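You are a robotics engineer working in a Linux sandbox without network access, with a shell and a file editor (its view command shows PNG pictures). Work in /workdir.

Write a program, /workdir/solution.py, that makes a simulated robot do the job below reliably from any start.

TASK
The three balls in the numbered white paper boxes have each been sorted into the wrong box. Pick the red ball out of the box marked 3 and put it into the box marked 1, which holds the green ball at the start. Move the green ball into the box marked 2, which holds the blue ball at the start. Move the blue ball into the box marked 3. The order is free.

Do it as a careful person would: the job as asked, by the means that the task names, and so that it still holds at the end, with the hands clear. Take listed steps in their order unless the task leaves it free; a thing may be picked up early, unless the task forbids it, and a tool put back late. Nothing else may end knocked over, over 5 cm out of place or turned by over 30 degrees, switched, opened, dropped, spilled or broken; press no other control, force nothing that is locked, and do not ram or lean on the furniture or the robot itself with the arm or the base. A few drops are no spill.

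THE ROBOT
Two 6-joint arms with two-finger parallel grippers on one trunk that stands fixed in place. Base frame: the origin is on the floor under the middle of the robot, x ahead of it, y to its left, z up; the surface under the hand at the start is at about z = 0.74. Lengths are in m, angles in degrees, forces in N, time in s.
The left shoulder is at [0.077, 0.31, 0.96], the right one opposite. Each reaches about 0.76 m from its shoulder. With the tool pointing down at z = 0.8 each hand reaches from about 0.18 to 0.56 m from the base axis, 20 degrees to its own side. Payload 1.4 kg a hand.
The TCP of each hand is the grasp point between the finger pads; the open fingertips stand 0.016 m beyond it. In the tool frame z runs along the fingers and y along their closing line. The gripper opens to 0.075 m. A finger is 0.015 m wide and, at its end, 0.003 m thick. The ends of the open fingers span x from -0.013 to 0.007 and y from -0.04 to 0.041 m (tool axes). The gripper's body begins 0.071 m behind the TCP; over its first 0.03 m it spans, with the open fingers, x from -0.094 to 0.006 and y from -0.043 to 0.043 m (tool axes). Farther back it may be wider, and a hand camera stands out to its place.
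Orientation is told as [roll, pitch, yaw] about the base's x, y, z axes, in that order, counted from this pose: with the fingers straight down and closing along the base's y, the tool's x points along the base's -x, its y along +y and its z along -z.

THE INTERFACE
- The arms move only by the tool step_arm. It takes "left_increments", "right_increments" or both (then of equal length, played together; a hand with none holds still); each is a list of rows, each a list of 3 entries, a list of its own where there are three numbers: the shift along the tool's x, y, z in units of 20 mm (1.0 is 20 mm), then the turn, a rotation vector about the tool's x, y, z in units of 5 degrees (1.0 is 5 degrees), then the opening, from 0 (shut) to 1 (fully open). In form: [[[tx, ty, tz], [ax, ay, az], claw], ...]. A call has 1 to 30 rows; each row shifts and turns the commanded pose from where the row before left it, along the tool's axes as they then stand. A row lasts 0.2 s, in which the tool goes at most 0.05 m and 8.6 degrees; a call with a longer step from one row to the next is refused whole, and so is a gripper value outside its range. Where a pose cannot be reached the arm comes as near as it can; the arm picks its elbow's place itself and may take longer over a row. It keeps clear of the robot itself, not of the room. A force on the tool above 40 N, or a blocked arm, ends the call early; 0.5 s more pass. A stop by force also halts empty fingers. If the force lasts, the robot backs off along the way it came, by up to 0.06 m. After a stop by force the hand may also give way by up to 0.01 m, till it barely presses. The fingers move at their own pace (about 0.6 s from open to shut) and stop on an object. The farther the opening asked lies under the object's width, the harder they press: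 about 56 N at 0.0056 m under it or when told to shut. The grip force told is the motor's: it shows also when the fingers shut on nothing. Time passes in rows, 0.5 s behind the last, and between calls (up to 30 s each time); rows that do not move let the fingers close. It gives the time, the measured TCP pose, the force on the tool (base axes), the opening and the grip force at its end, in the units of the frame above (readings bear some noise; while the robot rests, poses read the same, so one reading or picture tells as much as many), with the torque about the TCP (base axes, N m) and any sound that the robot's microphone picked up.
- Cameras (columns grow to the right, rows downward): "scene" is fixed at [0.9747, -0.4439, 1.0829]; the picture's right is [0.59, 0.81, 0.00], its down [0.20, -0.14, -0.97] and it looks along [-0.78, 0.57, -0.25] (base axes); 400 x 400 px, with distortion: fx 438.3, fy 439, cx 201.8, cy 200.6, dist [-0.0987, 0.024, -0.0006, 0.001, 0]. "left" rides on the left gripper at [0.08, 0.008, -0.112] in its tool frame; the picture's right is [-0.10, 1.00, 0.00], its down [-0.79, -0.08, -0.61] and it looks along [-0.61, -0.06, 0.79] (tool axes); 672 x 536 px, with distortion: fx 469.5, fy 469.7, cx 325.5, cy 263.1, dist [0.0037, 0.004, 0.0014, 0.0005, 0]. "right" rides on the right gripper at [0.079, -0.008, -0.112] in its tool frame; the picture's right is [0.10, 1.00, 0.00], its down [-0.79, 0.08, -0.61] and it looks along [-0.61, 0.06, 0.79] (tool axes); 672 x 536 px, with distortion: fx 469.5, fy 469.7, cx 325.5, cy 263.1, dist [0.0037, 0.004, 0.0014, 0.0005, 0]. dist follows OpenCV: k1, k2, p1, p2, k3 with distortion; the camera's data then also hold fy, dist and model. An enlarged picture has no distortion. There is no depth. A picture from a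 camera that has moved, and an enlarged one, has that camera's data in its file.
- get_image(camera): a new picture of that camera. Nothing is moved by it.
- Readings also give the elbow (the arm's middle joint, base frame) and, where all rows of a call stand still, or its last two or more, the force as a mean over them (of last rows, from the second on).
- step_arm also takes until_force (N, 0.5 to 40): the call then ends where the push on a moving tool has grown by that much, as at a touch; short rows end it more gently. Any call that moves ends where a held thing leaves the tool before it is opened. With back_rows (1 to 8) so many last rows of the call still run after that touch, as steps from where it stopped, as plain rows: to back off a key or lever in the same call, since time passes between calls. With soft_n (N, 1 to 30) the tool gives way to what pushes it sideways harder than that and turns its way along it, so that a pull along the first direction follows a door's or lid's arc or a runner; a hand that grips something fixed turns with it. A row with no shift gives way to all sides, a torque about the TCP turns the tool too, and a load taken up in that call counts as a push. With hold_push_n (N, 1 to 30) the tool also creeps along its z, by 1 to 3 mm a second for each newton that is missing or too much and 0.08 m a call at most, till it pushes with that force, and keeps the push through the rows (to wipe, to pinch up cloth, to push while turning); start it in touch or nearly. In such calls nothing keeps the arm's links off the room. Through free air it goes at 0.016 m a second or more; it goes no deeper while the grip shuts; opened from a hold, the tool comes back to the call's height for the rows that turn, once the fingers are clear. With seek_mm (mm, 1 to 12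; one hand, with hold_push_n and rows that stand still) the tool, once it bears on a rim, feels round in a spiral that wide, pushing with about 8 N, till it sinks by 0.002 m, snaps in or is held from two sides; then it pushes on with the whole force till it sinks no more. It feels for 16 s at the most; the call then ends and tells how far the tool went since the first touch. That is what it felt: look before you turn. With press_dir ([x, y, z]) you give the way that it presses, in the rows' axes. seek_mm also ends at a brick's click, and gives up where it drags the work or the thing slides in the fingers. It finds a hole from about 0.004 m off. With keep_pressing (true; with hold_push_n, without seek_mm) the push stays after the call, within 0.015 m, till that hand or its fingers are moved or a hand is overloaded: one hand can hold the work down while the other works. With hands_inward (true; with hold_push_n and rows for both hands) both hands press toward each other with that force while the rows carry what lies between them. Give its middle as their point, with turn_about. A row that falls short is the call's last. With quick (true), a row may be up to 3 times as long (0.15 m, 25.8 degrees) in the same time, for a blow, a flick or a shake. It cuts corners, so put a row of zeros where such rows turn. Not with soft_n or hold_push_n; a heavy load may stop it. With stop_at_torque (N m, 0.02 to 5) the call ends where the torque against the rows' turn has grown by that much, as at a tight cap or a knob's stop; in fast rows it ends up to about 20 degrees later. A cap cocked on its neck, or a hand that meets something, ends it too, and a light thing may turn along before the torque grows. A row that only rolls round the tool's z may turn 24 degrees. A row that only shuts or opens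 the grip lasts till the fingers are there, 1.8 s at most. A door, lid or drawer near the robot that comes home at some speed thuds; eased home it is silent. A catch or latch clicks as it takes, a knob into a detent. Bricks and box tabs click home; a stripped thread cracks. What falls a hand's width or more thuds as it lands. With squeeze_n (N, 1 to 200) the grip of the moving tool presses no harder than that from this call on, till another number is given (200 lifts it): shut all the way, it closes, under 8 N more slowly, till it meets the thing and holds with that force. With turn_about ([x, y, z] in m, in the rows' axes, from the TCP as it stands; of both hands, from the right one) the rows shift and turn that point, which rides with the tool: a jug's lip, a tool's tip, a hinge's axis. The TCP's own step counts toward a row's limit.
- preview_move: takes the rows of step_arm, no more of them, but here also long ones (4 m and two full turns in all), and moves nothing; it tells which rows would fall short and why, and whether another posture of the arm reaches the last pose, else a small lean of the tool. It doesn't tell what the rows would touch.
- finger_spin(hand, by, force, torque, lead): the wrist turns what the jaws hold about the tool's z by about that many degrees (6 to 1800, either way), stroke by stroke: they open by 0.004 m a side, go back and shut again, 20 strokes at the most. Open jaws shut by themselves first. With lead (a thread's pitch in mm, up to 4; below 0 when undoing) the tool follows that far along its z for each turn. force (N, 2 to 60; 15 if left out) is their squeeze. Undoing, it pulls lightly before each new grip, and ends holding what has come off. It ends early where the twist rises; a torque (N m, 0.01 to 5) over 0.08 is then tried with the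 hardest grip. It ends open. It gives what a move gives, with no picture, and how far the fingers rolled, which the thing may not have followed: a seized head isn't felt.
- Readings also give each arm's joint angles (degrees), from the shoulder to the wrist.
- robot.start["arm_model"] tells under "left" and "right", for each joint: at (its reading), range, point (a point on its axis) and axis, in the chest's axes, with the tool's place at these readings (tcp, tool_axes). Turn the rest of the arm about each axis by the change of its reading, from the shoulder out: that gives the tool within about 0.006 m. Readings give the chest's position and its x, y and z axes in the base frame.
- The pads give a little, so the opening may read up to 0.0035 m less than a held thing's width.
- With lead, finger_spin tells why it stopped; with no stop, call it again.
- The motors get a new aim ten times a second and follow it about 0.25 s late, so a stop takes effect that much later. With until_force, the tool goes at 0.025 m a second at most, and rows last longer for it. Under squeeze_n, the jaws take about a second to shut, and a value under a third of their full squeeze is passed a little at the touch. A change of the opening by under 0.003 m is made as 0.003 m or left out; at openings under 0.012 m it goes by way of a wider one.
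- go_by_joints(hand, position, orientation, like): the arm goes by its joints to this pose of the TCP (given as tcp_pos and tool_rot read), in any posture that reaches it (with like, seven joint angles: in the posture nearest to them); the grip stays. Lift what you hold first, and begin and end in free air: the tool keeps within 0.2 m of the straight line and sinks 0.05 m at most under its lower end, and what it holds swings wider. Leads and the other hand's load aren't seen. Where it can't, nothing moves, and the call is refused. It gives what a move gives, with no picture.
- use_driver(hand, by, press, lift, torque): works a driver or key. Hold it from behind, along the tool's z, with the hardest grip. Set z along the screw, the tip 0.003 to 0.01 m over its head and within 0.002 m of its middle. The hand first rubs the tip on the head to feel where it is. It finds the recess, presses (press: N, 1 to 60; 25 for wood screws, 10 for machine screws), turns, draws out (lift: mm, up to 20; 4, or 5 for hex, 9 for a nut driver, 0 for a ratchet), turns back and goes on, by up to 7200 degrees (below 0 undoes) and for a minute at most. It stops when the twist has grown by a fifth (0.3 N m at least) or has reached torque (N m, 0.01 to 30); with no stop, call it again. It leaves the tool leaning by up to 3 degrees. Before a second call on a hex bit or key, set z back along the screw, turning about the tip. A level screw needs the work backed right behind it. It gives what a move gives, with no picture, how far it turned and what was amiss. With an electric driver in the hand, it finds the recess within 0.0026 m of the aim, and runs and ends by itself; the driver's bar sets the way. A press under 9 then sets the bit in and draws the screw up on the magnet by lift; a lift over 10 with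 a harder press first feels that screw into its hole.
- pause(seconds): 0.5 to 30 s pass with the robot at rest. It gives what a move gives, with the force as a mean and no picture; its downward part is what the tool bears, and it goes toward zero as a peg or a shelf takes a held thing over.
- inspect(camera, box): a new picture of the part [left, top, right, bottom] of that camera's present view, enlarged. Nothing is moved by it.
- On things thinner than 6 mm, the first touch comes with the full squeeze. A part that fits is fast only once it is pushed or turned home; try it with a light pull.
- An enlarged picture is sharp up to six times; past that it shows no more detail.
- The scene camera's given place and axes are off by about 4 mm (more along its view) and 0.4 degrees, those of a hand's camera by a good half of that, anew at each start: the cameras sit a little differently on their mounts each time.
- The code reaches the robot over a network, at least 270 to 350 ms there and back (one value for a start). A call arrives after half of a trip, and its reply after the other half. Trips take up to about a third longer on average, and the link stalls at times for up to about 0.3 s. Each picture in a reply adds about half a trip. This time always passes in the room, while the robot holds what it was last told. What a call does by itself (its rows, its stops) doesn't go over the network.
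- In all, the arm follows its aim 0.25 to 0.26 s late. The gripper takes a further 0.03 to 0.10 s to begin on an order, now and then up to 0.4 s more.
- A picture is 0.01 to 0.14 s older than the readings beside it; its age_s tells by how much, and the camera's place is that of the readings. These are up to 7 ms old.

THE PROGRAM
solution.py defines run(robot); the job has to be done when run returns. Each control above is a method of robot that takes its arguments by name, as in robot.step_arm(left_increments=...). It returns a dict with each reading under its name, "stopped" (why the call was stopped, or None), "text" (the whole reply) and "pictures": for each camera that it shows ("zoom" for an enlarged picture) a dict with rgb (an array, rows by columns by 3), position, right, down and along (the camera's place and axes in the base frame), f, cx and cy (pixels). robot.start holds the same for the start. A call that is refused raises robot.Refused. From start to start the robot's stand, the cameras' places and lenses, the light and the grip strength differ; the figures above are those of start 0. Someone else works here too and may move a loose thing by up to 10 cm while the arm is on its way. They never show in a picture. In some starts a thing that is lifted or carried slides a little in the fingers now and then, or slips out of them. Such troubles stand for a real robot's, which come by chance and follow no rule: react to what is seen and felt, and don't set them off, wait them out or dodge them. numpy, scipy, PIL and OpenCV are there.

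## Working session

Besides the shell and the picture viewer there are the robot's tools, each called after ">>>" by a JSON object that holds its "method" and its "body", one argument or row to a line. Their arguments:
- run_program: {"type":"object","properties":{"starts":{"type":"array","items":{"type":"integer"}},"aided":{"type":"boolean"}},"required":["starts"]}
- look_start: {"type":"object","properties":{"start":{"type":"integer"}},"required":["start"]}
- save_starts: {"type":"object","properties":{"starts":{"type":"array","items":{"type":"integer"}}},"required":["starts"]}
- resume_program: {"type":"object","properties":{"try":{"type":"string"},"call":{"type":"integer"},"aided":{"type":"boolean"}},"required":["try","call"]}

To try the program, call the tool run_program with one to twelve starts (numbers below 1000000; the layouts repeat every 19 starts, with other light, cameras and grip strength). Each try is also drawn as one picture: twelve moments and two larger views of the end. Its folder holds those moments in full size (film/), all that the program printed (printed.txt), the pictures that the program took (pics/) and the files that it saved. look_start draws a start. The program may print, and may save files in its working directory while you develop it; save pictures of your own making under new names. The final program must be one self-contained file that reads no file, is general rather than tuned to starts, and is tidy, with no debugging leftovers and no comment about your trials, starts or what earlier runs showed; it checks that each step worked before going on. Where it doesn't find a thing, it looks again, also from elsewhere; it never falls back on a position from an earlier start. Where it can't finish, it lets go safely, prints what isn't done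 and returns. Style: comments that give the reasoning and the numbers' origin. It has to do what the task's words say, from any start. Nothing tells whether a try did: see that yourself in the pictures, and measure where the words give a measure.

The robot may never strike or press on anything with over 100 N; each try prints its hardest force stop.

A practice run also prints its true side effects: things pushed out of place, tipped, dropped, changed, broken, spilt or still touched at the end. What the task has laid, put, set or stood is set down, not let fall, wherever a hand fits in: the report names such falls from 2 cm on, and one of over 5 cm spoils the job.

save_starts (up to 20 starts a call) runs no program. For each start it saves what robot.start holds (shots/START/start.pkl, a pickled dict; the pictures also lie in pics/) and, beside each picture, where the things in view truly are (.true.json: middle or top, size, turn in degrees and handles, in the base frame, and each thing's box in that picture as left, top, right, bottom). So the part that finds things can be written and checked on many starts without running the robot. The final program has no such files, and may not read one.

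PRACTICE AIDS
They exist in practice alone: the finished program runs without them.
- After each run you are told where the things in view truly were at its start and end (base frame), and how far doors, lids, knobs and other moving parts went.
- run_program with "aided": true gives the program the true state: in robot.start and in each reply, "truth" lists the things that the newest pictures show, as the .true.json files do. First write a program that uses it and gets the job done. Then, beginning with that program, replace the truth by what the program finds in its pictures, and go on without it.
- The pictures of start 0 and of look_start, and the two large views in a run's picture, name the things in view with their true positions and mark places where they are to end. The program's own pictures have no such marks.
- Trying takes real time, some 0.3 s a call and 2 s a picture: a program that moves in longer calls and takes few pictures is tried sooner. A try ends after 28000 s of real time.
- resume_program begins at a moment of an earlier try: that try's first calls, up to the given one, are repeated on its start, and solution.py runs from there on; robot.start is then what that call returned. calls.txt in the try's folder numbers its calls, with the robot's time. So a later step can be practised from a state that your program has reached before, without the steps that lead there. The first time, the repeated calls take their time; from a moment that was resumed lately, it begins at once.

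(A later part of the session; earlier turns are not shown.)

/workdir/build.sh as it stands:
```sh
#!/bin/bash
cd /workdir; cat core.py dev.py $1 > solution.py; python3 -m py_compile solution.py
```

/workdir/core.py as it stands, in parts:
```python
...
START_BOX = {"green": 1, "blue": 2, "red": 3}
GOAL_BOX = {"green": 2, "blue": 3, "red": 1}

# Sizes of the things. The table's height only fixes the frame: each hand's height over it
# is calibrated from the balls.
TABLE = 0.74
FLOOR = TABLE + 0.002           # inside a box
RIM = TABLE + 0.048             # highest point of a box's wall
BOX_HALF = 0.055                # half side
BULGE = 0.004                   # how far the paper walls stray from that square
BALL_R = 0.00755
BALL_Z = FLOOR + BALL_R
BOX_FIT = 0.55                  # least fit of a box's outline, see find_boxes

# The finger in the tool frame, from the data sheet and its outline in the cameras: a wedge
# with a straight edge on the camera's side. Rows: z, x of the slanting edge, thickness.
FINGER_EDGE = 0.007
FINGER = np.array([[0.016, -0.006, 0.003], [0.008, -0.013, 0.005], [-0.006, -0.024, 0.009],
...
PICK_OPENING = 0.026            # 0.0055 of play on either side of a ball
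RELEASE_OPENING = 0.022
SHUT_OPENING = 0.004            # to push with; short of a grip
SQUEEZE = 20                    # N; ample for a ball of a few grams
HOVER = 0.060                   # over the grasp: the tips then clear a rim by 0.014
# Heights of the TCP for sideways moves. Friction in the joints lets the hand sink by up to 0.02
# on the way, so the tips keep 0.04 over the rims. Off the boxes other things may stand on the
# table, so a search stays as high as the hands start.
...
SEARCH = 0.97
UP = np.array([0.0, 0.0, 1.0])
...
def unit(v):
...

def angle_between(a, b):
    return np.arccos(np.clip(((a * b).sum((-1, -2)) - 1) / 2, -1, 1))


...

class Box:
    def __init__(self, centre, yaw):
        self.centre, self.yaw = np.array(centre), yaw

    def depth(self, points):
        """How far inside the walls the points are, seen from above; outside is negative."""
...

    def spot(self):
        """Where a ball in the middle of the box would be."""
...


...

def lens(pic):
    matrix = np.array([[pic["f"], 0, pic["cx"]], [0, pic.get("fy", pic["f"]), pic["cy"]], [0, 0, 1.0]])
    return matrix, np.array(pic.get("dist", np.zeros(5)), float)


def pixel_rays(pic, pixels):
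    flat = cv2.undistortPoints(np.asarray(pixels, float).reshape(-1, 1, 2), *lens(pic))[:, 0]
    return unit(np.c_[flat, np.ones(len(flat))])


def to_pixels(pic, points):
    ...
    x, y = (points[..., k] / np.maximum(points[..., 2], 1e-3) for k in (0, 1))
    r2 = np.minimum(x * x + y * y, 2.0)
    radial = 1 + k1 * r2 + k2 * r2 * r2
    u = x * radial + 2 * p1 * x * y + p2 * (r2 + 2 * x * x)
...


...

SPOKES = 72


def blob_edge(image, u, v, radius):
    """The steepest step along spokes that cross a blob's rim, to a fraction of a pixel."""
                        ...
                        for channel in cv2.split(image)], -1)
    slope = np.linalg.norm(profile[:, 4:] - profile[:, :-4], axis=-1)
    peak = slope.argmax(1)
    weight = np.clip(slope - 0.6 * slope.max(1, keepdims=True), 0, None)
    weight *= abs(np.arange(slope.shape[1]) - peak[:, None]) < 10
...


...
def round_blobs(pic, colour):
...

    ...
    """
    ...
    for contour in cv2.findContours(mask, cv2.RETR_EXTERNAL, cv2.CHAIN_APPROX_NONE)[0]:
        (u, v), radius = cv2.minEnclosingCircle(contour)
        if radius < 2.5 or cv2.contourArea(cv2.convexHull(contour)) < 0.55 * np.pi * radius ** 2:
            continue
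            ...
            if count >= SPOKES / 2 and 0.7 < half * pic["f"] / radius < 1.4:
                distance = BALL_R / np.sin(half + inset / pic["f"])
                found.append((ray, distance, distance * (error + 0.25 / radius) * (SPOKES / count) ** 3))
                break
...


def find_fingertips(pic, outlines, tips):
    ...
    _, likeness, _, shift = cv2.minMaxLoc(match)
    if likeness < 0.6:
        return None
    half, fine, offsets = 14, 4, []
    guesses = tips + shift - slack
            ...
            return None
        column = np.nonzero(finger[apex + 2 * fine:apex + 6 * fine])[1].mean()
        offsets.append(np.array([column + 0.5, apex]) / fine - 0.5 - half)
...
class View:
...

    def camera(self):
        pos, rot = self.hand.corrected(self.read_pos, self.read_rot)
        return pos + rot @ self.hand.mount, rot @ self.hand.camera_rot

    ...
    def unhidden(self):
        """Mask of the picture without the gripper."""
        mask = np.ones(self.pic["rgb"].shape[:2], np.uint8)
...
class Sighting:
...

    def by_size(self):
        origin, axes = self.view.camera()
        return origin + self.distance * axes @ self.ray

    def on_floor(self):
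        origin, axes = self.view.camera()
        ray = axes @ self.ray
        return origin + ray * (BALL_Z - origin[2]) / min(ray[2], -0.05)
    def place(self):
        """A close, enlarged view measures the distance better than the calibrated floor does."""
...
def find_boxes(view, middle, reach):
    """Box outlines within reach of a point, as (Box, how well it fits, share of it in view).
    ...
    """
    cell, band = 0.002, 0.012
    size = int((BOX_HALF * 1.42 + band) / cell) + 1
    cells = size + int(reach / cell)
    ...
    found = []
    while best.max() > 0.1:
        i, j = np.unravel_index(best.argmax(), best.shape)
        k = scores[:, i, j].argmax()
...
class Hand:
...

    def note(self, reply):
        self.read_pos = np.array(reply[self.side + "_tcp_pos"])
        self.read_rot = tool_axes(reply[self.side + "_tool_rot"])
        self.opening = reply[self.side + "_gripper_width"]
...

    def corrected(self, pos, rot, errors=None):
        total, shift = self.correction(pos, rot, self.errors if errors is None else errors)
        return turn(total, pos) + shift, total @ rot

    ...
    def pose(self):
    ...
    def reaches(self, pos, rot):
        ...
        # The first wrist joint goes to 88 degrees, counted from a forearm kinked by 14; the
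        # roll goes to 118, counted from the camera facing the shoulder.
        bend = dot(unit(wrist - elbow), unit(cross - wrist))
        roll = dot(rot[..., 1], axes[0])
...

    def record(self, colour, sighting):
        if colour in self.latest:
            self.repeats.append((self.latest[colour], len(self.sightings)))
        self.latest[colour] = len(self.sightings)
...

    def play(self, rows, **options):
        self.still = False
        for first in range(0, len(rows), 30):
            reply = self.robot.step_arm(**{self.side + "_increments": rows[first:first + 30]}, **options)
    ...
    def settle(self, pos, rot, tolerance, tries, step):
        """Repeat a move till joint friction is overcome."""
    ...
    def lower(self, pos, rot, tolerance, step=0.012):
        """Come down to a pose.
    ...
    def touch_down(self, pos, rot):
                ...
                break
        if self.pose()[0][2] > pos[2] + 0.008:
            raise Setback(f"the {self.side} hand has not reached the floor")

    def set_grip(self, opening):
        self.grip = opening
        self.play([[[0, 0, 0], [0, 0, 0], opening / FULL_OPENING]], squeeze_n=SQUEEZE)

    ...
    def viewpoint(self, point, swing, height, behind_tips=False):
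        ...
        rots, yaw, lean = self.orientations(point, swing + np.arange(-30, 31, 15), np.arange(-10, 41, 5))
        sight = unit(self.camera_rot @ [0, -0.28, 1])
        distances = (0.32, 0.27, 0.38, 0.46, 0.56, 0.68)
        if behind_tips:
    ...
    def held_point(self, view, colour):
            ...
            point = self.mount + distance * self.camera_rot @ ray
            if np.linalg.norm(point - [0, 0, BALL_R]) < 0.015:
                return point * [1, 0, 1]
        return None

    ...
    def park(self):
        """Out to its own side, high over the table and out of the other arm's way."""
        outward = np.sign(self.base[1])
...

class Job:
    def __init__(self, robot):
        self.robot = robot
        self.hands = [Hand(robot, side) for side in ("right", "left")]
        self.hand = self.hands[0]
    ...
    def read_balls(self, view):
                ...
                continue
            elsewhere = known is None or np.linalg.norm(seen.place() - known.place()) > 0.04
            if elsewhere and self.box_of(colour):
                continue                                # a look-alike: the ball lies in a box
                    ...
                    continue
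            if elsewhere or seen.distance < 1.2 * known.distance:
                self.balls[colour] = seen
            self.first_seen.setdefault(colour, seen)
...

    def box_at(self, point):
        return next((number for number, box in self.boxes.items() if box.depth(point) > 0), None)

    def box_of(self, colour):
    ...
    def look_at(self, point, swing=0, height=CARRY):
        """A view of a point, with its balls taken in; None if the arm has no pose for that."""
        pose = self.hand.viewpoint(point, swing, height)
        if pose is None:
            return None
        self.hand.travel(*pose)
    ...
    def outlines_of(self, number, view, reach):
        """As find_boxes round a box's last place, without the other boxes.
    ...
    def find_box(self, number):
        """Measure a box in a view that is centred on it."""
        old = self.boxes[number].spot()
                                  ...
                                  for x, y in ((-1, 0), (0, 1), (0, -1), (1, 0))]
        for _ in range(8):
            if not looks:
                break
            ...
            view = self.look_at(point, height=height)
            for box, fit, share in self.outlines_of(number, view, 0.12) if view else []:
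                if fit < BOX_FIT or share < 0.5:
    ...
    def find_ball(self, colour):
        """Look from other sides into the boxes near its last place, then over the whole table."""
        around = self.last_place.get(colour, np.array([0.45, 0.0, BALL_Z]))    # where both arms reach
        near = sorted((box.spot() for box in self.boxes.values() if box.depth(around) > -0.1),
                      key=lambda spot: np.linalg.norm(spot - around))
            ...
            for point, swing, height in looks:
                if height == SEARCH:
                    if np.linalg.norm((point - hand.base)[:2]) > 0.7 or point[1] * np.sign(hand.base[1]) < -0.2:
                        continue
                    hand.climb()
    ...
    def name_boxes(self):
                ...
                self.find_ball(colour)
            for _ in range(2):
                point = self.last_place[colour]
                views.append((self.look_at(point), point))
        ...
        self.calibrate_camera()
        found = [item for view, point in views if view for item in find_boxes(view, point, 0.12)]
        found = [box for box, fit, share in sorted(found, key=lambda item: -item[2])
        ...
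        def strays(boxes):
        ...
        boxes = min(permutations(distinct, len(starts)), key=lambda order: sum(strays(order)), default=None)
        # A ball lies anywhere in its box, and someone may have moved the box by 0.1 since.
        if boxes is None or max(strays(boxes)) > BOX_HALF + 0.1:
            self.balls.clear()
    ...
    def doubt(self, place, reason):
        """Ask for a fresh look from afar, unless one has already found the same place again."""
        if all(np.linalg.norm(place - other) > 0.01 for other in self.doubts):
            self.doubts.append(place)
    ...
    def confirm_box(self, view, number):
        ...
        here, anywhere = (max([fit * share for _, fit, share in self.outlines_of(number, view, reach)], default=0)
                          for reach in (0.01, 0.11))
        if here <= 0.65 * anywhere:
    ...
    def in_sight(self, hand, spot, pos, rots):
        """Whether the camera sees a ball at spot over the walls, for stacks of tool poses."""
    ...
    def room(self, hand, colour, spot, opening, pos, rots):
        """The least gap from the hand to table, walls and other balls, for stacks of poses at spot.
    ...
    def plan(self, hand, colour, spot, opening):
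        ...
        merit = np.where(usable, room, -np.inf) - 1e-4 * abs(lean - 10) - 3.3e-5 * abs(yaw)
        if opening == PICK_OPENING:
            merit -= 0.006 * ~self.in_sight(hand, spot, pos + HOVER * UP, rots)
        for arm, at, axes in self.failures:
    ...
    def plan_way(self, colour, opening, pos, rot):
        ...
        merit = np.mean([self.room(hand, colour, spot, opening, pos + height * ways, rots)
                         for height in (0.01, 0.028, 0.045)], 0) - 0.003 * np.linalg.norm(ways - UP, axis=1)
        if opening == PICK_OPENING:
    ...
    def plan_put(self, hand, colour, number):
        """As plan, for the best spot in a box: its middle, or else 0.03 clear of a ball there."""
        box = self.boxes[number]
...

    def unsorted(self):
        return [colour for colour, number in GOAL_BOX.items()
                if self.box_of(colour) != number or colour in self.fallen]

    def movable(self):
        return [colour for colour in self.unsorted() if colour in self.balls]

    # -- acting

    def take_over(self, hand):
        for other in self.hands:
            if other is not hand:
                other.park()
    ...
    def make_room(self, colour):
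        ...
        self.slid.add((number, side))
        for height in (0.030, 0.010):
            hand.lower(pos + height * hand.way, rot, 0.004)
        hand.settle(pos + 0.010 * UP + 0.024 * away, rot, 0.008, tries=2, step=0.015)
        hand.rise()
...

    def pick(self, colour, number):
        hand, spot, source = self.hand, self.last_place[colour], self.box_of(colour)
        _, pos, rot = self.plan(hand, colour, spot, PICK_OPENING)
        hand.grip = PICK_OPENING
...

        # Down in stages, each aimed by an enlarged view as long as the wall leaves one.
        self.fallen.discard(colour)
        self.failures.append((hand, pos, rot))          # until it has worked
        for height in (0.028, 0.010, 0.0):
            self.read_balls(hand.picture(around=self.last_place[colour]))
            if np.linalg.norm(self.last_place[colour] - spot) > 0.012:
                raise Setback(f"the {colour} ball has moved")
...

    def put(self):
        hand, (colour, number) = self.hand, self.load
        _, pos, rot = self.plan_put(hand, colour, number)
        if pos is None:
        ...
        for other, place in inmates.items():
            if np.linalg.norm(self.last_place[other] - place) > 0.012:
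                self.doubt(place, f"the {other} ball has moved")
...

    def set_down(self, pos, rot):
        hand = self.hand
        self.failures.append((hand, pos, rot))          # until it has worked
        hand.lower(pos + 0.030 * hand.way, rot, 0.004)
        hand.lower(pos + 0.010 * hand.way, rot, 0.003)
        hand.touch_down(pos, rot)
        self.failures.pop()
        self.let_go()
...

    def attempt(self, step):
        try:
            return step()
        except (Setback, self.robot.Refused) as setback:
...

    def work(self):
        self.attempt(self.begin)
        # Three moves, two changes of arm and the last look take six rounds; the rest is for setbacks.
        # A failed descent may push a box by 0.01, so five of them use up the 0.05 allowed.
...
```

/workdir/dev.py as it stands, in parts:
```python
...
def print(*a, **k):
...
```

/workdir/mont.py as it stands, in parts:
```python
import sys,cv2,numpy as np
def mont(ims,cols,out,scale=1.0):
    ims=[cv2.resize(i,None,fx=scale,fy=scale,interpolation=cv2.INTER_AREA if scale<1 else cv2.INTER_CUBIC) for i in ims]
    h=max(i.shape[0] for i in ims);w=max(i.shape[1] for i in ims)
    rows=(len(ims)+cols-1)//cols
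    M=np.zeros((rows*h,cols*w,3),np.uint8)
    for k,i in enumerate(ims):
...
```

```bash
cd /workdir && cp core.py core_v6.py && python3 - <<'EOF'
s=open("core.py").read()
def rep(a,b,n=1):
    global s
    assert s.count(a)==n,(a,s.count(a))
    s=s.replace(a,b)

# ---- constants
rep('''GOAL_BOX = {"green": 2, "blue": 3, "red": 1}

# Sizes of the things. The table's height only fixes the frame: each hand's height over it
# is calibrated from the balls.
''','''GOAL_BOX = {"green": 2, "blue": 3, "red": 1}
MOVED = 0.12                    # someone may move a thing by 0.1; 0.02 more for measuring it

# Measured sizes of the things. The table's height, from the data sheet, only fixes the frame:
# each hand's height over it is calibrated from the balls.
''')
rep('''BOX_FIT = 0.55                  # least fit of a box's outline, see find_boxes
''','''
BOX_FIT = 0.55                  # least fit of a box's outline, see find_boxes
SAME_PLACE = 0.012              # views from different postures agree on a ball within this
SPOKES = 72                     # edge points round a blob, one every 5 degrees
''')
rep('''SPOKES = 72


def blob_edge''','''def blob_edge''')
rep('''RELEASE_OPENING = 0.022
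''','''RELEASE_OPENING = 0.022         # just enough to free it
''')
rep('''HOVER = 0.060                   # over the grasp: the tips then clear a rim by 0.014
''','''HOVER = 0.060                   # over the grasp: the tips then clear a rim by 0.014
STAGES = (0.028, 0.010)         # stops on the way down; the shorter a step, the less it overshoots
''')

# ---- geometry and pictures
rep('''def angle_between(a, b):
''','''def angle_between(a, b):
    """The angle of the turn from one set of axes to another."""
''')
rep('''class Box:
    def __init__''','''class Box:
    """A box's square outline on the table."""

    def __init__''')
rep('''def lens(pic):
''','''def lens(pic):
    """Camera matrix and distortion; an enlarged picture has none of the latter."""
''')
rep('''def pixel_rays(pic, pixels):
''','''def pixel_rays(pic, pixels):
    """Unit rays through pixels, in the camera's frame."""
''')
rep('''    r2 = np.minimum(x * x + y * y, 2.0)
''','''    r2 = np.minimum(x * x + y * y, 2.0)                 # the model folds back far outside the picture
''')
rep('''    slope = np.linalg.norm(profile[:, 4:] - profile[:, :-4], axis=-1)
    peak = slope.argmax(1)
''','''    # The slope over one pixel; the edge is the centroid of the top 40 % of its peak.
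    slope = np.linalg.norm(profile[:, 4:] - profile[:, :-4], axis=-1)
    peak = slope.argmax(1)
''')
rep('''        (u, v), radius = cv2.minEnclosingCircle(contour)
''','''        # A wall or a finger may hide part of a ball, so about half a disc and half an edge will do.
        (u, v), radius = cv2.minEnclosingCircle(contour)
''')
rep('''                distance = BALL_R / np.sin(half + inset / pic["f"])
''','''                # The radius is good to a quarter of a pixel; a partial edge is much less sure.
                distance = BALL_R / np.sin(half + inset / pic["f"])
''')
rep('''    if likeness < 0.6:
        return None
''','''    if likeness < 0.6:                                  # too little light ground behind them
        return None
''')
rep('''        column = np.nonzero(finger''','''        # The column is taken 2 to 6 px under the apex, where the outline is sharp.
        column = np.nonzero(finger''')
rep('''    def camera(self):
''','''    def camera(self):
        """The camera's true place and axes."""
''')
rep('''        """Mask of the picture without the gripper."""''','''        """Mask of the picture without the gripper and 7 px round it."""''')
rep('''    def by_size(self):
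''','''    def by_size(self):
        """Its place at the distance that its size gives."""
''')
rep('''    def on_floor(self):
''','''    def on_floor(self):
        """Its place if it lies on the floor of a box or on the table."""
''')
rep('''    cell, band = 0.002, 0.012
''','''    cell, band = 0.002, 3 * BULGE                       # of the map; either side of the outline
''')
rep('''    while best.max() > 0.1:
''','''    while best.max() > 0.1:                             # peaks in order, about a box's width apart
''')

# ---- the arm
rep('''    def note(self, reply):
''','''    def note(self, reply):
        """Keep this arm's readings from a reply."""
''')
rep('''    def corrected(self, pos, rot, errors=None):
''','''    def corrected(self, pos, rot, errors=None):
        """The true pose for a reading."""
''')
rep('''        # roll goes to 118, counted from the camera facing the shoulder.
''','''        # roll goes to 118, counted from the camera facing the shoulder. The elbow is neither
        # stretched nor folded, and the wrist stays ahead of the trunk.
''')
rep('''    def record(self, colour, sighting):
''','''    def record(self, colour, sighting):
        """Keep a sighting for the calibration, paired with the last one of that ball."""
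''')
rep('''    def play(self, rows, **options):
''','''    def play(self, rows, **options):
        """Run rows, 30 to a call; any stop is a setback."""
''')
rep('''    def set_grip(self, opening):
''','''    def set_grip(self, opening):
        """A row that only moves the fingers lasts till they are there."""
''')
rep('''        if self.pose()[0][2] > pos[2] + 0.008:
''','''        if self.pose()[0][2] > pos[2] + BALL_R:
''')
rep('''        sight = unit(self.camera_rot @ [0, -0.28, 1])
''','''        sight = unit(self.camera_rot @ [0, -0.28, 1])   # the middle of the picture's upper half
''')
rep('''            if np.linalg.norm(point - [0, 0, BALL_R]) < 0.015:
                return point * [1, 0, 1]
''','''            if np.linalg.norm(point - [0, 0, BALL_R]) < 2 * BALL_R:
                return point * [1, 0, 1]                # the fingers centre it
''')
rep('''        """Out to its own side, high over the table and out of the other arm's way."""''',
'''        """Out to its own side and high over the table, like a start pose: out of the other arm's way."""''')

# ---- the job
rep('''class Job:
    def __init__''','''class Job:
    """What is known of the balls and boxes, and the steps that sort them."""

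    def __init__''')
rep('''            elsewhere = known is None or np.linalg.norm(seen.place() - known.place()) > 0.04
''','''            # From afar a tool error of 6 degrees puts a ball up to 0.04 off.
            elsewhere = known is None or np.linalg.norm(seen.place() - known.place()) > 0.04
''')
rep('''            if elsewhere or seen.distance < 1.2 * known.distance:
''','''            if elsewhere or seen.distance < 1.2 * known.distance:       # else the nearer view stands
''')
rep('''    def box_at(self, point):
''','''    def box_at(self, point):
        """The number of the box round a point, or None."""
''')
rep('''        """A view of a point, with its balls taken in; None if the arm has no pose for that."""''',
'''        """A view of a point, with its balls taken in; None if the arm has no pose for that.

        Balls as near to the point as a box's corner is to its middle are also seen enlarged.
        """''')
rep('''        """Measure a box in a view that is centred on it."""''','''        """Measure a box in a view that is centred on it, searching on all sides of its last place."""''')
rep('''        for _ in range(8):
            if not looks:''','''        for _ in range(8):                              # these five and three to centre a find
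            if not looks:''')
rep("self.outlines_of(number, view, 0.12) if view else []","self.outlines_of(number, view, MOVED) if view else []")
rep('''        around = self.last_place.get(colour, np.array([0.45, 0.0, BALL_Z]))    # where both arms reach
        near = sorted((box.spot() for box in self.boxes.values() if box.depth(around) > -0.1),''',
'''        # A ball that was never seen is sought outward from where both arms reach.
        around = self.last_place.get(colour, np.array([0.45, 0.0, BALL_Z]))
        near = sorted((box.spot() for box in self.boxes.values() if box.depth(around) > -MOVED),''')
rep('''                if height == SEARCH:
                    if np.linalg''','''                if height == SEARCH:
                    # Each arm covers its own side and the middle, short of its reach of 0.76.
                    if np.linalg''')
rep('''            for _ in range(2):
                point = self.last_place[colour]''','''            for _ in range(2):                          # again if the first guess missed the box
                point = self.last_place[colour]''')
rep("for item in find_boxes(view, point, 0.12)]","for item in find_boxes(view, point, MOVED)]")
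rep('''        # A ball lies anywhere in its box, and someone may have moved the box by 0.1 since.
        if boxes is None or max(strays(boxes)) > BOX_HALF + 0.1:''','''        # A ball lies anywhere in its box, and someone may have moved the box since.
        if boxes is None or max(strays(boxes)) > BOX_HALF + MOVED:''')
rep("if all(np.linalg.norm(place - other) > 0.01 for other in self.doubts):","if all(np.linalg.norm(place - other) > SAME_PLACE for other in self.doubts):")
rep("for reach in (0.01, 0.11))","for reach in (0.01, MOVED))")
rep('''        if opening == PICK_OPENING:
            merit -= 0.006 * ~self.in_sight(hand, spot, pos + HOVER * UP, rots)''','''        if opening == PICK_OPENING:                     # a view of the ball is worth a finger's play
            merit -= 0.006 * ~self.in_sight(hand, spot, pos + HOVER * UP, rots)''')
rep("for height in (0.01, 0.028, 0.045)], 0) - 0.003","for height in STAGES + (RIM - FLOOR,)], 0) - 0.003")
rep('''        """As plan, for the best spot in a box: its middle, or else 0.03 clear of a ball there."""''',
'''        """As plan, for the best spot in a box: its middle, or else two balls' widths from a ball there.

        Rings of spots are tried from the middle outward, till one has ample room.
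        """''')
rep('''        for height in (0.030, 0.010):
            hand.lower(pos + height * hand.way, rot, 0.004)
        hand.settle(pos + 0.010 * UP + 0.024 * away''','''        for height in STAGES:
            hand.lower(pos + height * hand.way, rot, 0.004)
        hand.settle(pos + STAGES[-1] * UP + 0.024 * away''')
rep('''    def unsorted(self):
''','''    def unsorted(self):
        """Colours of the balls that have not been seen set down in their boxes."""
''')
rep('''    def movable(self):
''','''    def movable(self):
        """Those of them whose place is known."""
''')
rep('''    def take_over(self, hand):
''','''    def take_over(self, hand):
        """Only one arm at a time works over the boxes."""
''')
rep('''    def pick(self, colour, number):
''','''    def pick(self, colour, number):
        """Lift out a ball that is bound for this box, after a close look at it and its own box."""
''')
rep('''        # Down in stages, each aimed by an enlarged view as long as the wall leaves one.
''','''        # Down in stages, each aimed by an enlarged view as long as the wall leaves one, and to
        # within half of the fingers' play.
''')
rep("for height in (0.028, 0.010, 0.0):","for height in STAGES + (0.0,):")
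rep("np.linalg.norm(self.last_place[colour] - spot) > 0.012:","np.linalg.norm(self.last_place[colour] - spot) > SAME_PLACE:")
rep("np.linalg.norm(self.last_place[other] - place) > 0.012:","np.linalg.norm(self.last_place[other] - place) > SAME_PLACE:")
rep('''    def put(self):
''','''    def put(self):
        """Carry the ball over its box, see that both are as they should be, and set it down."""
''')
rep('''    def set_down(self, pos, rot):
        hand = self.hand
        self.failures.append((hand, pos, rot))          # until it has worked
        hand.lower(pos + 0.030 * hand.way, rot, 0.004)
        hand.lower(pos + 0.010 * hand.way, rot, 0.003)
''','''    def set_down(self, pos, rot):
        """Open only once the ball is on the floor, so that it neither falls nor rolls."""
        hand = self.hand
        self.failures.append((hand, pos, rot))          # until it has worked
        for height in STAGES:
            hand.lower(pos + height * hand.way, rot, 0.0035)
''')
rep('''    def attempt(self, step):
''','''    def attempt(self, step):
        """A step's result, or False after a setback."""
''')
rep('''    def work(self):
''','''    def work(self):
        """Sort till a survey shows each ball in its box; in any case end with the hands clear."""
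''')
open("core.py","w").write(s)
EOF
python3 -m py_compile core.py; awk 'length>120{print FILENAME": "FNR}' core.py; wc -l core.py
python3 - <<'EOF'
import ast,re
s=open("/workdir/core.py").read();t=ast.parse(s)
names=[n.name for n in ast.walk(t) if isinstance(n,(ast.FunctionDef,ast.ClassDef))]+[x.id for n in t.body if isinstance(n,ast.Assign) for x in n.targets]+[a.name for n in t.body if isinstance(n,(ast.Import,ast.ImportFrom)) for a in n.names]
print([n for n in names if len(re.findall(r"\b"+n+r"\b",s))<2])
print([a for a in set(re.findall(r"self\.(\w+)",s)) if len(re.findall(r"\."+a+r"\b",s))<2 and "def "+a not in s])
EOF
./build.sh; sed -n 1,62p core.py
```

```text
1231 core.py
['run', 'numpy']
[]
"""Sort three balls into their numbered paper boxes.

The hand's readings are off by degrees, so everything is aimed through the hand's own
camera: the balls serve as marks to calibrate the arm, the fingertips to calibrate the
camera's mount. The job runs as a loop of look, pick, carry, set down and check, so a
box that was moved or a ball that slipped is only a new state to go on from.
Lengths are in m; angles in radians unless a name or comment says degrees.
"""
from itertools import permutations, product

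import cv2
import numpy as np
from scipy.ndimage import map_coordinates
from scipy.optimize import least_squares
from scipy.spatial.transform import Rotation

# From the task: the box that each ball starts in, and the one it belongs in.
START_BOX = {"green": 1, "blue": 2, "red": 3}
GOAL_BOX = {"green": 2, "blue": 3, "red": 1}
MOVED = 0.12                    # someone may move a thing by 0.1; 0.02 more for measuring it

# Measured sizes of the things. The table's height, from the data sheet, only fixes the frame:
# each hand's height over it is calibrated from the balls.
TABLE = 0.74
FLOOR = TABLE + 0.002           # inside a box
RIM = TABLE + 0.048             # highest point of a box's wall
BOX_HALF = 0.055                # half side
BULGE = 0.004                   # how far the paper walls stray from that square
BALL_R = 0.00755
BALL_Z = FLOOR + BALL_R

BOX_FIT = 0.55                  # least fit of a box's outline, see find_boxes
SAME_PLACE = 0.012              # views from different postures agree on a ball within this
SPOKES = 72                     # edge points round a blob, one every 5 degrees

# The finger in the tool frame, from the data sheet and its outline in the cameras: a wedge
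# with a straight edge on the camera's side. Rows: z, x of the slanting edge, thickness.
FINGER_EDGE = 0.007
FINGER = np.array([[0.016, -0.006, 0.003], [0.008, -0.013, 0.005], [-0.006, -0.024, 0.009],
                   [-0.028, -0.042, 0.020], [-0.039, -0.054, 0.025], [-0.051, -0.094, 0.027],
                   [-0.100, -0.094, 0.027]])
FULL_OPENING = 0.075
PICK_OPENING = 0.026            # 0.0055 of play on either side of a ball
RELEASE_OPENING = 0.022         # just enough to free it
SHUT_OPENING = 0.004            # to push with; short of a grip
SQUEEZE = 20                    # N; ample for a ball of a few grams
HOVER = 0.060                   # over the grasp: the tips then clear a rim by 0.014
STAGES = (0.028, 0.010)         # stops on the way down; the shorter a step, the less it overshoots
# Heights of the TCP for sideways moves. Friction in the joints lets the hand sink by up to 0.02
# on the way, so the tips keep 0.04 over the rims. Off the boxes other things may stand on the
# table, so a search stays as high as the hands start.
CARRY = RIM + 0.04 + FINGER[0, 0]
SEARCH = 0.97

UP = np.array([0.0, 0.0, 1.0])
DOWN = np.diag([-1.0, 1.0, -1.0])       # tool axes at roll = pitch = yaw = 0


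class Setback(Exception):
    """A step did not work; the job goes on from a fresh look."""
```

```bash
cd /workdir && cp core.py core_v7.py && cp core.py solution.py && python3 -m py_compile solution.py && md5sum solution.py && cat lastviews.py
```

```text
ba4610e3f8eb4c57c6bbbedb124cfb58  solution.py
# montage of the last whole hand-camera pictures of runs
import sys,glob,json,cv2,numpy as np,os
from mont import mont
ims=[]
for run in sys.argv[2:]:
    fs=[f for f in sorted(glob.glob(f'runs/{os.path.basename(run)}/pics/*')) if not f.endswith('.json') and ('left' in f or 'right' in f) and 'zoom' not in f]
    for f in fs[-3:]:
        i=cv2.imread(f)[:400]; cv2.putText(i,os.path.basename(run)[4:],(5,385),0,1.2,(0,255,255),3); ims.append(i)
mont(ims,int(sys.argv[1]),'/tmp/b.png',1400/672/int(sys.argv[1]))
```

>>> {"method": "run_program", "body": {
  "starts": [31,32,33,34,35,36,37,38,39,40,41,42]
}}

```text
start 31: the program ran to its end; ended at 213 s after 138 calls; force stops 0; side effects: none; picture: runs/021_start31/film.png
truly, at the start (base frame, m): ball middle [0.52, 0.06, 0.749], turned -90.0 degrees; paper box middle [0.522, -0.116, 0.763], turned -90.0 degrees; ball middle [0.52, -0.12, 0.749], turned -90.0 degrees; paper box middle [0.382, -0.035, 0.764], turned -90.0 degrees; ball middle [0.38, -0.03, 0.749], turned -90.0 degrees; paper box middle [0.523, 0.055, 0.764], turned -90.0 degrees; plastic bag middle [0.634, -0.374, 0.886]; insulating tape roll middle [0.663, -0.202, 0.749], turned -90.0 degrees
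truly, at the end (base frame, m): ball middle [0.52, -0.119, 0.749], turned -59.0 degrees; paper box middle [0.523, -0.116, 0.763], turned -90.0 degrees; ball middle [0.382, -0.067, 0.749], turned -16.0 degrees; paper box middle [0.383, -0.035, 0.764], turned -90.0 degrees; ball middle [0.521, 0.055, 0.749], turned -156.0 degrees; paper box middle [0.524, 0.056, 0.764], turned -90.0 degrees; plastic bag middle [0.634, -0.374, 0.886]; five-hole strut middle [0.645, -0.509, 0.826], turned 7.0 degrees; five-hole strut middle [0.646, -0.525, 0.826], turned 10.0 degrees
truly, parts that move: control key slides from 0 (shut) to 3 (open) mm: -0 at the start, -0 to -0 on the way, -0 at the end; shift key slides from 0 (shut) to 3 (open) mm: -0 at the start, -0 to -0 on the way, -0 at the end; function key slides from 0 (shut) to 3 (open) mm: -0 at the start, -0 to -0 on the way, -0 at the end; pen button slides from 0 (shut) to 6 (open) mm: -0 at the start, -0 to -0 on the way, -0 at the end; caps lock key slides from 0 (shut) to 3 (open) mm: -0 at the start, -0 to -0 on the way, -0 at the end; tab key slides from 0 (shut) to 3 (open) mm: -0 at the start, -0 to -0 on the way, -0 at the end; grave key slides from 0 (shut) to 3 (open) mm: -0 at the start, -0 to -0 on the way, -0 at the end
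Done: each ball was seen in its box.

start 32: the program ran to its end; ended at 233 s after 142 calls; force stops 0; side effects: none; picture: runs/021_start32/film.png
truly, at the start (base frame, m): ball middle [0.57, 0.06, 0.749], turned -90.0 degrees; paper box middle [0.572, -0.116, 0.763], turned -90.0 degrees; ball middle [0.57, -0.12, 0.749], turned -90.0 degrees; paper box middle [0.432, -0.035, 0.764], turned -90.0 degrees; ball middle [0.43, -0.03, 0.749], turned -90.0 degrees; paper box middle [0.573, 0.055, 0.764], turned -90.0 degrees; pen button middle [0.654, 0.147, 0.745], slid to -0.0 (shut 0.0, open 0.006)
truly, at the end (base frame, m): ball middle [0.571, -0.118, 0.749], turned -98.0 degrees; paper box middle [0.573, -0.117, 0.763], turned -90.0 degrees; ball middle [0.434, -0.069, 0.749], turned 5.0 degrees; paper box middle [0.433, -0.037, 0.764], turned -90.0 degrees; ball middle [0.585, 0.071, 0.749], turned -84.0 degrees; paper box middle [0.576, 0.058, 0.764], turned -90.0 degrees; plastic bag middle [0.684, -0.374, 0.886]
truly, parts that move: pen button slides from 0 (shut) to 6 (open) mm: -0 at the start, -0 to -0 on the way, -0 at the end; control key slides from 0 (shut) to 3 (open) mm: -0 at the start, -0 to -0 on the way, -0 at the end; shift key slides from 0 (shut) to 3 (open) mm: -0 at the start, -0 to -0 on the way, -0 at the end; function key slides from 0 (shut) to 3 (open) mm: -0 at the start, -0 to -0 on the way, -0 at the end; caps lock key slides from 0 (shut) to 3 (open) mm: -0 at the start, -0 to -0 on the way, -0 at the end
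Done: each ball was seen in its box.

start 33: the program ran to its end; ended at 220 s after 138 calls; force stops 0; side effects: none; picture: runs/021_start33/film.png
truly, at the start (base frame, m): ball middle [0.52, 0.01, 0.749], turned -90.0 degrees; paper box middle [0.522, -0.166, 0.763], turned -90.0 degrees; ball middle [0.52, -0.17, 0.749], turned -90.0 degrees; paper box middle [0.382, -0.085, 0.764], turned -90.0 degrees; ball middle [0.38, -0.08, 0.749], turned -90.0 degrees; paper box middle [0.523, 0.005, 0.764], turned -90.0 degrees; large gear wheel middle [0.622, -0.385, 0.825], turned -90.0 degrees
truly, at the end (base frame, m): ball middle [0.518, -0.17, 0.749], turned -71.0 degrees; paper box middle [0.523, -0.166, 0.763], turned -90.0 degrees; ball middle [0.408, -0.086, 0.749], turned -98.0 degrees; paper box middle [0.382, -0.085, 0.764], turned -90.0 degrees; ball middle [0.52, 0.008, 0.749], turned -69.0 degrees; paper box middle [0.523, 0.005, 0.764], turned -90.0 degrees; large gear wheel middle [0.622, -0.385, 0.825], turned -90.0 degrees; plastic bag middle [0.634, -0.424, 0.886]; insulating tape roll middle [0.663, -0.252, 0.749], turned -90.0 degrees
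truly, parts that move: pen button slides from 0 (shut) to 6 (open) mm: -0 at the start, -0 to -0 on the way, -0 at the end; control key slides from 0 (shut) to 3 (open) mm: -0 at the start, -0 to -0 on the way, -0 at the end; shift key slides from 0 (shut) to 3 (open) mm: -0 at the start, -0 to -0 on the way, -0 at the end; function key slides from 0 (shut) to 3 (open) mm: -0 at the start, -0 to -0 on the way, -0 at the end
Done: each ball was seen in its box.

start 34: the program ran to its end; ended at 222 s after 139 calls; force stops 0; side effects: none; picture: runs/021_start34/film.png
truly, at the start (base frame, m): ball middle [0.47, 0.06, 0.749], turned -90.0 degrees; paper box middle [0.472, -0.116, 0.763], turned -90.0 degrees; ball middle [0.47, -0.12, 0.749], turned -90.0 degrees; paper box middle [0.332, -0.035, 0.764], turned -90.0 degrees; ball middle [0.33, -0.03, 0.749], turned -90.0 degrees; paper box middle [0.473, 0.055, 0.764], turned -90.0 degrees; pen button middle [0.554, 0.147, 0.745], slid to -0.0 (shut 0.0, open 0.006); ballpoint pen middle [0.609, 0.163, 0.745], turned 108.0 degrees; large gear wheel middle [0.572, -0.335, 0.825], turned -90.0 degrees; plastic bag middle [0.584, -0.374, 0.886]; insulating tape roll middle [0.613, -0.202, 0.749], turned -90.0 degrees; whiteboard marker middle [0.642, -0.271, 0.749], turned -76.0 degrees
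truly, at the end (base frame, m): ball middle [0.472, -0.117, 0.749], turned -107.0 degrees; paper box middle [0.472, -0.117, 0.763], turned -90.0 degrees; ball middle [0.359, -0.033, 0.749], turned -89.0 degrees; paper box middle [0.334, -0.033, 0.764], turned -90.0 degrees; ball middle [0.472, 0.061, 0.749], turned -44.0 degrees; paper box middle [0.473, 0.055, 0.764], turned -90.0 degrees; plastic bag middle [0.584, -0.374, 0.886]; large gear wheel middle [0.572, -0.335, 0.825], turned -90.0 degrees; five-hole strut middle [0.595, -0.509, 0.826], turned 7.0 degrees; five-hole strut middle [0.596, -0.525, 0.826], turned 10.0 degrees; pen button middle [0.554, 0.147, 0.745], slid to -0.0 (shut 0.0, open 0.006); whiteboard marker middle [0.642, -0.271, 0.749], turned -76.0 degrees; insulating tape roll middle [0.613, -0.202, 0.749], turned -90.0 degrees; ballpoint pen middle [0.609, 0.163, 0.745], turned 108.0 degrees; sorting tray middle [0.677, -0.478, 0.84], turned -86.0 degrees
truly, parts that move: pen button slides from 0 (shut) to 6 (open) mm: -0 at the start, -0 to -0 on the way, -0 at the end; control key slides from 0 (shut) to 3 (open) mm: -0 at the start, -0 to -0 on the way, -0 at the end
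Done: each ball was seen in its box.

start 35: the program ran to its end; ended at 228 s after 138 calls; force stops 0; side effects: none; picture: runs/021_start35/film.png
truly, at the start (base frame, m): ball middle [0.57, 0.06, 0.749], turned -90.0 degrees; paper box middle [0.572, -0.116, 0.763], turned -90.0 degrees; ball middle [0.57, -0.12, 0.749], turned -90.0 degrees; paper box middle [0.432, -0.035, 0.764], turned -90.0 degrees; ball middle [0.43, -0.03, 0.749], turned -90.0 degrees; paper box middle [0.573, 0.055, 0.764], turned -90.0 degrees; pen button middle [0.654, 0.147, 0.745], slid to -0.0 (shut 0.0, open 0.006); large gear wheel middle [0.672, -0.335, 0.825], turned -90.0 degrees
truly, at the end (base frame, m): ball middle [0.571, -0.119, 0.749], turned -91.0 degrees; paper box middle [0.573, -0.115, 0.763], turned -90.0 degrees; ball middle [0.396, -0.03, 0.749], turned -107.0 degrees; paper box middle [0.432, -0.035, 0.764], turned -90.0 degrees; ball middle [0.58, 0.046, 0.749], turned -44.0 degrees; paper box middle [0.57, 0.051, 0.764], turned -90.0 degrees; large gear wheel middle [0.672, -0.335, 0.825], turned -90.0 degrees; plastic bag middle [0.684, -0.374, 0.886]
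truly, parts that move: pen button slides from 0 (shut) to 6 (open) mm: -0 at the start, -0 to -0 on the way, -0 at the end; control key slides from 0 (shut) to 3 (open) mm: -0 at the start, -0 to -0 on the way, -0 at the end; shift key slides from 0 (shut) to 3 (open) mm: -0 at the start, -0 to -0 on the way, -0 at the end
Done: each ball was seen in its box.

start 36: the program ran to its end; ended at 219 s after 136 calls; force stops 0; side effects: none; picture: runs/021_start36/film.png
truly, at the start (base frame, m): ball middle [0.52, 0.01, 0.749], turned -90.0 degrees; paper box middle [0.522, -0.166, 0.763], turned -90.0 degrees; ball middle [0.52, -0.17, 0.749], turned -90.0 degrees; paper box middle [0.382, -0.085, 0.764], turned -90.0 degrees; ball middle [0.38, -0.08, 0.749], turned -90.0 degrees; paper box middle [0.523, 0.005, 0.764], turned -90.0 degrees; large gear wheel middle [0.622, -0.385, 0.825], turned -90.0 degrees; plastic bag middle [0.634, -0.424, 0.886]; insulating tape roll middle [0.663, -0.252, 0.749], turned -90.0 degrees; whiteboard marker middle [0.692, -0.321, 0.749], turned -76.0 degrees
truly, at the end (base frame, m): ball middle [0.52, -0.169, 0.749], turned -108.0 degrees; paper box middle [0.523, -0.168, 0.763], turned -90.0 degrees; ball middle [0.409, -0.084, 0.749], turned -95.0 degrees; paper box middle [0.383, -0.082, 0.764], turned -90.0 degrees; ball middle [0.519, 0.008, 0.749], turned -40.0 degrees; paper box middle [0.523, 0.004, 0.764], turned -90.0 degrees; large gear wheel middle [0.622, -0.385, 0.825], turned -90.0 degrees; plastic bag middle [0.634, -0.424, 0.886]; insulating tape roll middle [0.663, -0.252, 0.749], turned -90.0 degrees
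truly, parts that move: pen button slides from 0 (shut) to 6 (open) mm: -0 at the start, -0 to -0 on the way, -0 at the end; control key slides from 0 (shut) to 3 (open) mm: -0 at the start, -0 to -0 on the way, -0 at the end
Done: each ball was seen in its box.

start 37: the program ran to its end; ended at 223 s after 136 calls; force stops 0; side effects: none; picture: runs/021_start37/film.png
truly, at the start (base frame, m): ball middle [0.47, 0.06, 0.749], turned -90.0 degrees; paper box middle [0.472, -0.116, 0.763], turned -90.0 degrees; ball middle [0.47, -0.12, 0.749], turned -90.0 degrees; paper box middle [0.332, -0.035, 0.764], turned -90.0 degrees; ball middle [0.33, -0.03, 0.749], turned -90.0 degrees; paper box middle [0.473, 0.055, 0.764], turned -90.0 degrees; plastic bag middle [0.584, -0.374, 0.886]; pen button middle [0.554, 0.147, 0.745], slid to -0.0 (shut 0.0, open 0.006); insulating tape roll middle [0.613, -0.202, 0.749], turned -90.0 degrees; ballpoint pen middle [0.609, 0.163, 0.745], turned 108.0 degrees; whiteboard marker middle [0.642, -0.271, 0.749], turned -76.0 degrees; marker cap middle [0.696, -0.259, 0.748], turned -76.0 degrees
truly, at the end (base frame, m): ball middle [0.472, -0.12, 0.749], turned -79.0 degrees; paper box middle [0.472, -0.116, 0.763], turned -90.0 degrees; ball middle [0.361, -0.037, 0.749], turned -121.0 degrees; paper box middle [0.333, -0.035, 0.764], turned -90.0 degrees; ball middle [0.473, 0.059, 0.749], turned -70.0 degrees; paper box middle [0.473, 0.056, 0.764], turned -90.0 degrees; plastic bag middle [0.584, -0.374, 0.886]; five-hole strut middle [0.595, -0.509, 0.826], turned 7.0 degrees; pen button middle [0.554, 0.147, 0.745], slid to -0.0 (shut 0.0, open 0.006); five-hole strut middle [0.596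, -0.525, 0.826], turned 10.0 degrees; insulating tape roll middle [0.613, -0.202, 0.749], turned -90.0 degrees; whiteboard marker middle [0.642, -0.271, 0.749], turned -76.0 degrees; ballpoint pen middle [0.609, 0.163, 0.745], turned 108.0 degrees; sorting tray middle [0.677, -0.478, 0.84], turned -86.0 degrees
truly, parts that move: pen button slides from 0 (shut) to 6 (open) mm: -0 at the start, -0 to -0 on the way, -0 at the end; grave key slides from 0 (shut) to 3 (open) mm: -0 at the start, -0 to -0 on the way, -0 at the end; control key slides from 0 (shut) to 3 (open) mm: -0 at the start, -0 to -0 on the way, -0 at the end
Done: each ball was seen in its box.

start 38: the program ran to its end; ended at 222 s after 138 calls; force stops 0; side effects: none; picture: runs/021_start38/film.png
truly, at the start (base frame, m): ball middle [0.52, 0.06, 0.749], turned -90.0 degrees; paper box middle [0.522, -0.116, 0.763], turned -90.0 degrees; ball middle [0.52, -0.12, 0.749], turned -90.0 degrees; paper box middle [0.382, -0.035, 0.764], turned -90.0 degrees; ball middle [0.38, -0.03, 0.749], turned -90.0 degrees; paper box middle [0.523, 0.055, 0.764], turned -90.0 degrees; pen button middle [0.604, 0.147, 0.745], slid to -0.0 (shut 0.0, open 0.006); large gear wheel middle [0.622, -0.335, 0.825], turned -90.0 degrees; ballpoint pen middle [0.659, 0.163, 0.745], turned 108.0 degrees; plastic bag middle [0.634, -0.374, 0.886]; insulating tape roll middle [0.663, -0.202, 0.749], turned -90.0 degrees
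truly, at the end (base frame, m): ball middle [0.521, -0.12, 0.749], turned -63.0 degrees; paper box middle [0.523, -0.116, 0.763], turned -90.0 degrees; ball middle [0.374, -0.059, 0.749], turned -51.0 degrees; paper box middle [0.382, -0.035, 0.764], turned -90.0 degrees; ball middle [0.524, 0.056, 0.749], turned 180.0 degrees; paper box middle [0.523, 0.056, 0.764], turned -90.0 degrees; plastic bag middle [0.634, -0.374, 0.886]; large gear wheel middle [0.622, -0.335, 0.825], turned -90.0 degrees; pen button middle [0.604, 0.147, 0.745], slid to -0.0 (shut 0.0, open 0.006)
truly, parts that move: pen button slides from 0 (shut) to 6 (open) mm: -0 at the start, -0 to -0 on the way, -0 at the end
Done: each ball was seen in its box.

start 39: the program ran to its end; ended at 217 s after 140 calls; force stops 0; side effects: none; picture: runs/021_start39/film.png
truly, at the start (base frame, m): ball middle [0.57, 0.06, 0.749], turned -90.0 degrees; paper box middle [0.572, -0.116, 0.763], turned -90.0 degrees; ball middle [0.57, -0.12, 0.749], turned -90.0 degrees; paper box middle [0.432, -0.035, 0.764], turned -90.0 degrees; ball middle [0.43, -0.03, 0.749], turned -90.0 degrees; paper box middle [0.573, 0.055, 0.764], turned -90.0 degrees; pen button middle [0.654, 0.147, 0.745], slid to -0.0 (shut 0.0, open 0.006)
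truly, at the end (base frame, m): ball middle [0.571, -0.121, 0.749], turned -87.0 degrees; paper box middle [0.572, -0.116, 0.763], turned -90.0 degrees; ball middle [0.426, -0.057, 0.749], turned -47.0 degrees; paper box middle [0.435, -0.036, 0.764], turned -90.0 degrees; ball middle [0.583, 0.067, 0.749], turned -142.0 degrees; paper box middle [0.574, 0.056, 0.764], turned -90.0 degrees; plastic bag middle [0.684, -0.374, 0.886]
truly, parts that move: pen button slides from 0 (shut) to 6 (open) mm: -0 at the start, -0 to -0 on the way, -0 at the end; shift key slides from 0 (shut) to 3 (open) mm: -0 at the start, -0 to -0 on the way, -0 at the end; caps lock key slides from 0 (shut) to 3 (open) mm: -0 at the start, -0 to -0 on the way, -0 at the end; tab key slides from 0 (shut) to 3 (open) mm: -0 at the start, -0 to -0 on the way, -0 at the end; control key slides from 0 (shut) to 3 (open) mm: -0 at the start, -0 to -0 on the way, -0 at the end
Done: each ball was seen in its box.

start 40: the program ran to its end; ended at 274 s after 186 calls; force stops 0; side effects: none; picture: runs/021_start40/film.png
truly, at the start (base frame, m): ball middle [0.52, 0.01, 0.749], turned -90.0 degrees; paper box middle [0.522, -0.166, 0.763], turned -90.0 degrees; ball middle [0.52, -0.17, 0.749], turned -90.0 degrees; paper box middle [0.382, -0.085, 0.764], turned -90.0 degrees; ball middle [0.38, -0.08, 0.749], turned -90.0 degrees; paper box middle [0.523, 0.005, 0.764], turned -90.0 degrees; pen button middle [0.604, 0.097, 0.745], slid to -0.0 (shut 0.0, open 0.006); plastic bag middle [0.634, -0.424, 0.886]; ballpoint pen middle [0.659, 0.113, 0.745], turned 108.0 degrees; insulating tape roll middle [0.663, -0.252, 0.749], turned -90.0 degrees; whiteboard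 marker middle [0.692, -0.321, 0.749], turned -76.0 degrees
truly, at the end (base frame, m): ball middle [0.519, -0.171, 0.749], turned -58.0 degrees; paper box middle [0.522, -0.166, 0.763], turned -90.0 degrees; ball middle [0.412, -0.094, 0.749], turned -14.0 degrees; paper box middle [0.383, -0.085, 0.764], turned -90.0 degrees; ball middle [0.524, 0.007, 0.749], turned -74.0 degrees; paper box middle [0.523, 0.006, 0.764], turned -90.0 degrees; plastic bag middle [0.634, -0.424, 0.886]; insulating tape roll middle [0.663, -0.252, 0.749], turned -90.0 degrees
truly, parts that move: pen button slides from 0 (shut) to 6 (open) mm: -0 at the start, -0 to -0 on the way, -0 at the end; alt key slides from 0 (shut) to 3 (open) mm: -0 at the start, -0 to -0 on the way, -0 at the end; letter x key slides from 0 (shut) to 3 (open) mm: -0 at the start, -0 to -0 on the way, -0 at the end; control key slides from 0 (shut) to 3 (open) mm: -0 at the start, -0 to -0 on the way, -0 at the end; shift key slides from 0 (shut) to 3 (open) mm: -0 at the start, -0 to -0 on the way, -0 at the end; function key slides from 0 (shut) to 3 (open) mm: -0 at the start, -0 to -0 on the way, -0 at the end; letter c key slides from 0 (shut) to 3 (open) mm: -0 at the start, -0 to -0 on the way, -0 at the end
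Setback: not all boxes are in view
Done: each ball was seen in its box.

start 41: the program ran to its end; ended at 218 s after 139 calls; force stops 0; side effects: none; picture: runs/021_start41/film.png
truly, at the start (base frame, m): ball middle [0.47, 0.06, 0.749], turned -90.0 degrees; paper box middle [0.472, -0.116, 0.763], turned -90.0 degrees; ball middle [0.47, -0.12, 0.749], turned -90.0 degrees; paper box middle [0.332, -0.035, 0.764], turned -90.0 degrees; ball middle [0.33, -0.03, 0.749], turned -90.0 degrees; paper box middle [0.473, 0.055, 0.764], turned -90.0 degrees; plastic bag middle [0.584, -0.374, 0.886]; insulating tape roll middle [0.613, -0.202, 0.749], turned -90.0 degrees; pen button middle [0.554, 0.147, 0.745], slid to -0.0 (shut 0.0, open 0.006); whiteboard marker middle [0.642, -0.271, 0.749], turned -76.0 degrees; ballpoint pen middle [0.609, 0.163, 0.745], turned 108.0 degrees
truly, at the end (base frame, m): ball middle [0.472, -0.119, 0.749], turned -107.0 degrees; paper box middle [0.473, -0.116, 0.763], turned -90.0 degrees; ball middle [0.346, 0.005, 0.749], turned -34.0 degrees; paper box middle [0.333, -0.035, 0.764], turned -90.0 degrees; ball middle [0.471, 0.06, 0.749], turned -125.0 degrees; paper box middle [0.474, 0.056, 0.764], turned -90.0 degrees; plastic bag middle [0.584, -0.374, 0.886]; five-hole strut middle [0.595, -0.509, 0.826], turned 7.0 degrees; five-hole strut middle [0.596, -0.525, 0.826], turned 10.0 degrees; pen button middle [0.554, 0.147, 0.745], slid to -0.0 (shut 0.0, open 0.006); insulating tape roll middle [0.613, -0.202, 0.749], turned -90.0 degrees; whiteboard marker middle [0.642, -0.271, 0.749], turned -76.0 degrees; ballpoint pen middle [0.609, 0.163, 0.745], turned 108.0 degrees; sorting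 tray middle [0.677, -0.478, 0.84], turned -86.0 degrees
truly, parts that move: pen button slides from 0 (shut) to 6 (open) mm: -0 at the start, -0 to -0 on the way, -0 at the end; control key slides from 0 (shut) to 3 (open) mm: -0 at the start, -0 to -0 on the way, -0 at the end
Done: each ball was seen in its box.

start 42: the program ran to its end; ended at 227 s after 140 calls; force stops 0; side effects: none; picture: runs/021_start42/film.png
truly, at the start (base frame, m): ball middle [0.52, 0.06, 0.749], turned -90.0 degrees; paper box middle [0.522, -0.116, 0.763], turned -90.0 degrees; ball middle [0.52, -0.12, 0.749], turned -90.0 degrees; paper box middle [0.382, -0.035, 0.764], turned -90.0 degrees; ball middle [0.38, -0.03, 0.749], turned -90.0 degrees; paper box middle [0.523, 0.055, 0.764], turned -90.0 degrees; pen button middle [0.604, 0.147, 0.745], slid to -0.0 (shut 0.0, open 0.006); large gear wheel middle [0.622, -0.335, 0.825], turned -90.0 degrees; ballpoint pen middle [0.659, 0.163, 0.745], turned 108.0 degrees; plastic bag middle [0.634, -0.374, 0.886]; insulating tape roll middle [0.663, -0.202, 0.749], turned -90.0 degrees
truly, at the end (base frame, m): ball middle [0.522, -0.116, 0.749], turned -71.0 degrees; paper box middle [0.523, -0.115, 0.763], turned -90.0 degrees; ball middle [0.383, -0.065, 0.749], turned -10.0 degrees; paper box middle [0.385, -0.036, 0.764], turned -90.0 degrees; ball middle [0.523, 0.055, 0.749], turned 172.0 degrees; paper box middle [0.525, 0.058, 0.764], turned -90.0 degrees; plastic bag middle [0.634, -0.374, 0.886]; large gear wheel middle [0.622, -0.335, 0.825], turned -90.0 degrees; pen button middle [0.604, 0.147, 0.745], slid to -0.0 (shut 0.0, open 0.006); five-hole strut middle [0.646,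 -0.525, 0.826], turned 10.0 degrees
truly, parts that move: pen button slides from 0 (shut) to 6 (open) mm: -0 at the start, -0 to -0 on the way, -0 at the end; function key slides from 0 (shut) to 3 (open) mm: -0 at the start, -0 to -0 on the way, -0 at the end; alt key slides from 0 (shut) to 3 (open) mm: -0 at the start, -0 to -0 on the way, -0 at the end; control key slides from 0 (shut) to 3 (open) mm: -0 at the start, -0 to -0 on the way, -0 at the end; tab key slides from 0 (shut) to 3 (open) mm: -0 at the start, -0 to -0 on the way, -0 at the end
Done: each ball was seen in its box.
```

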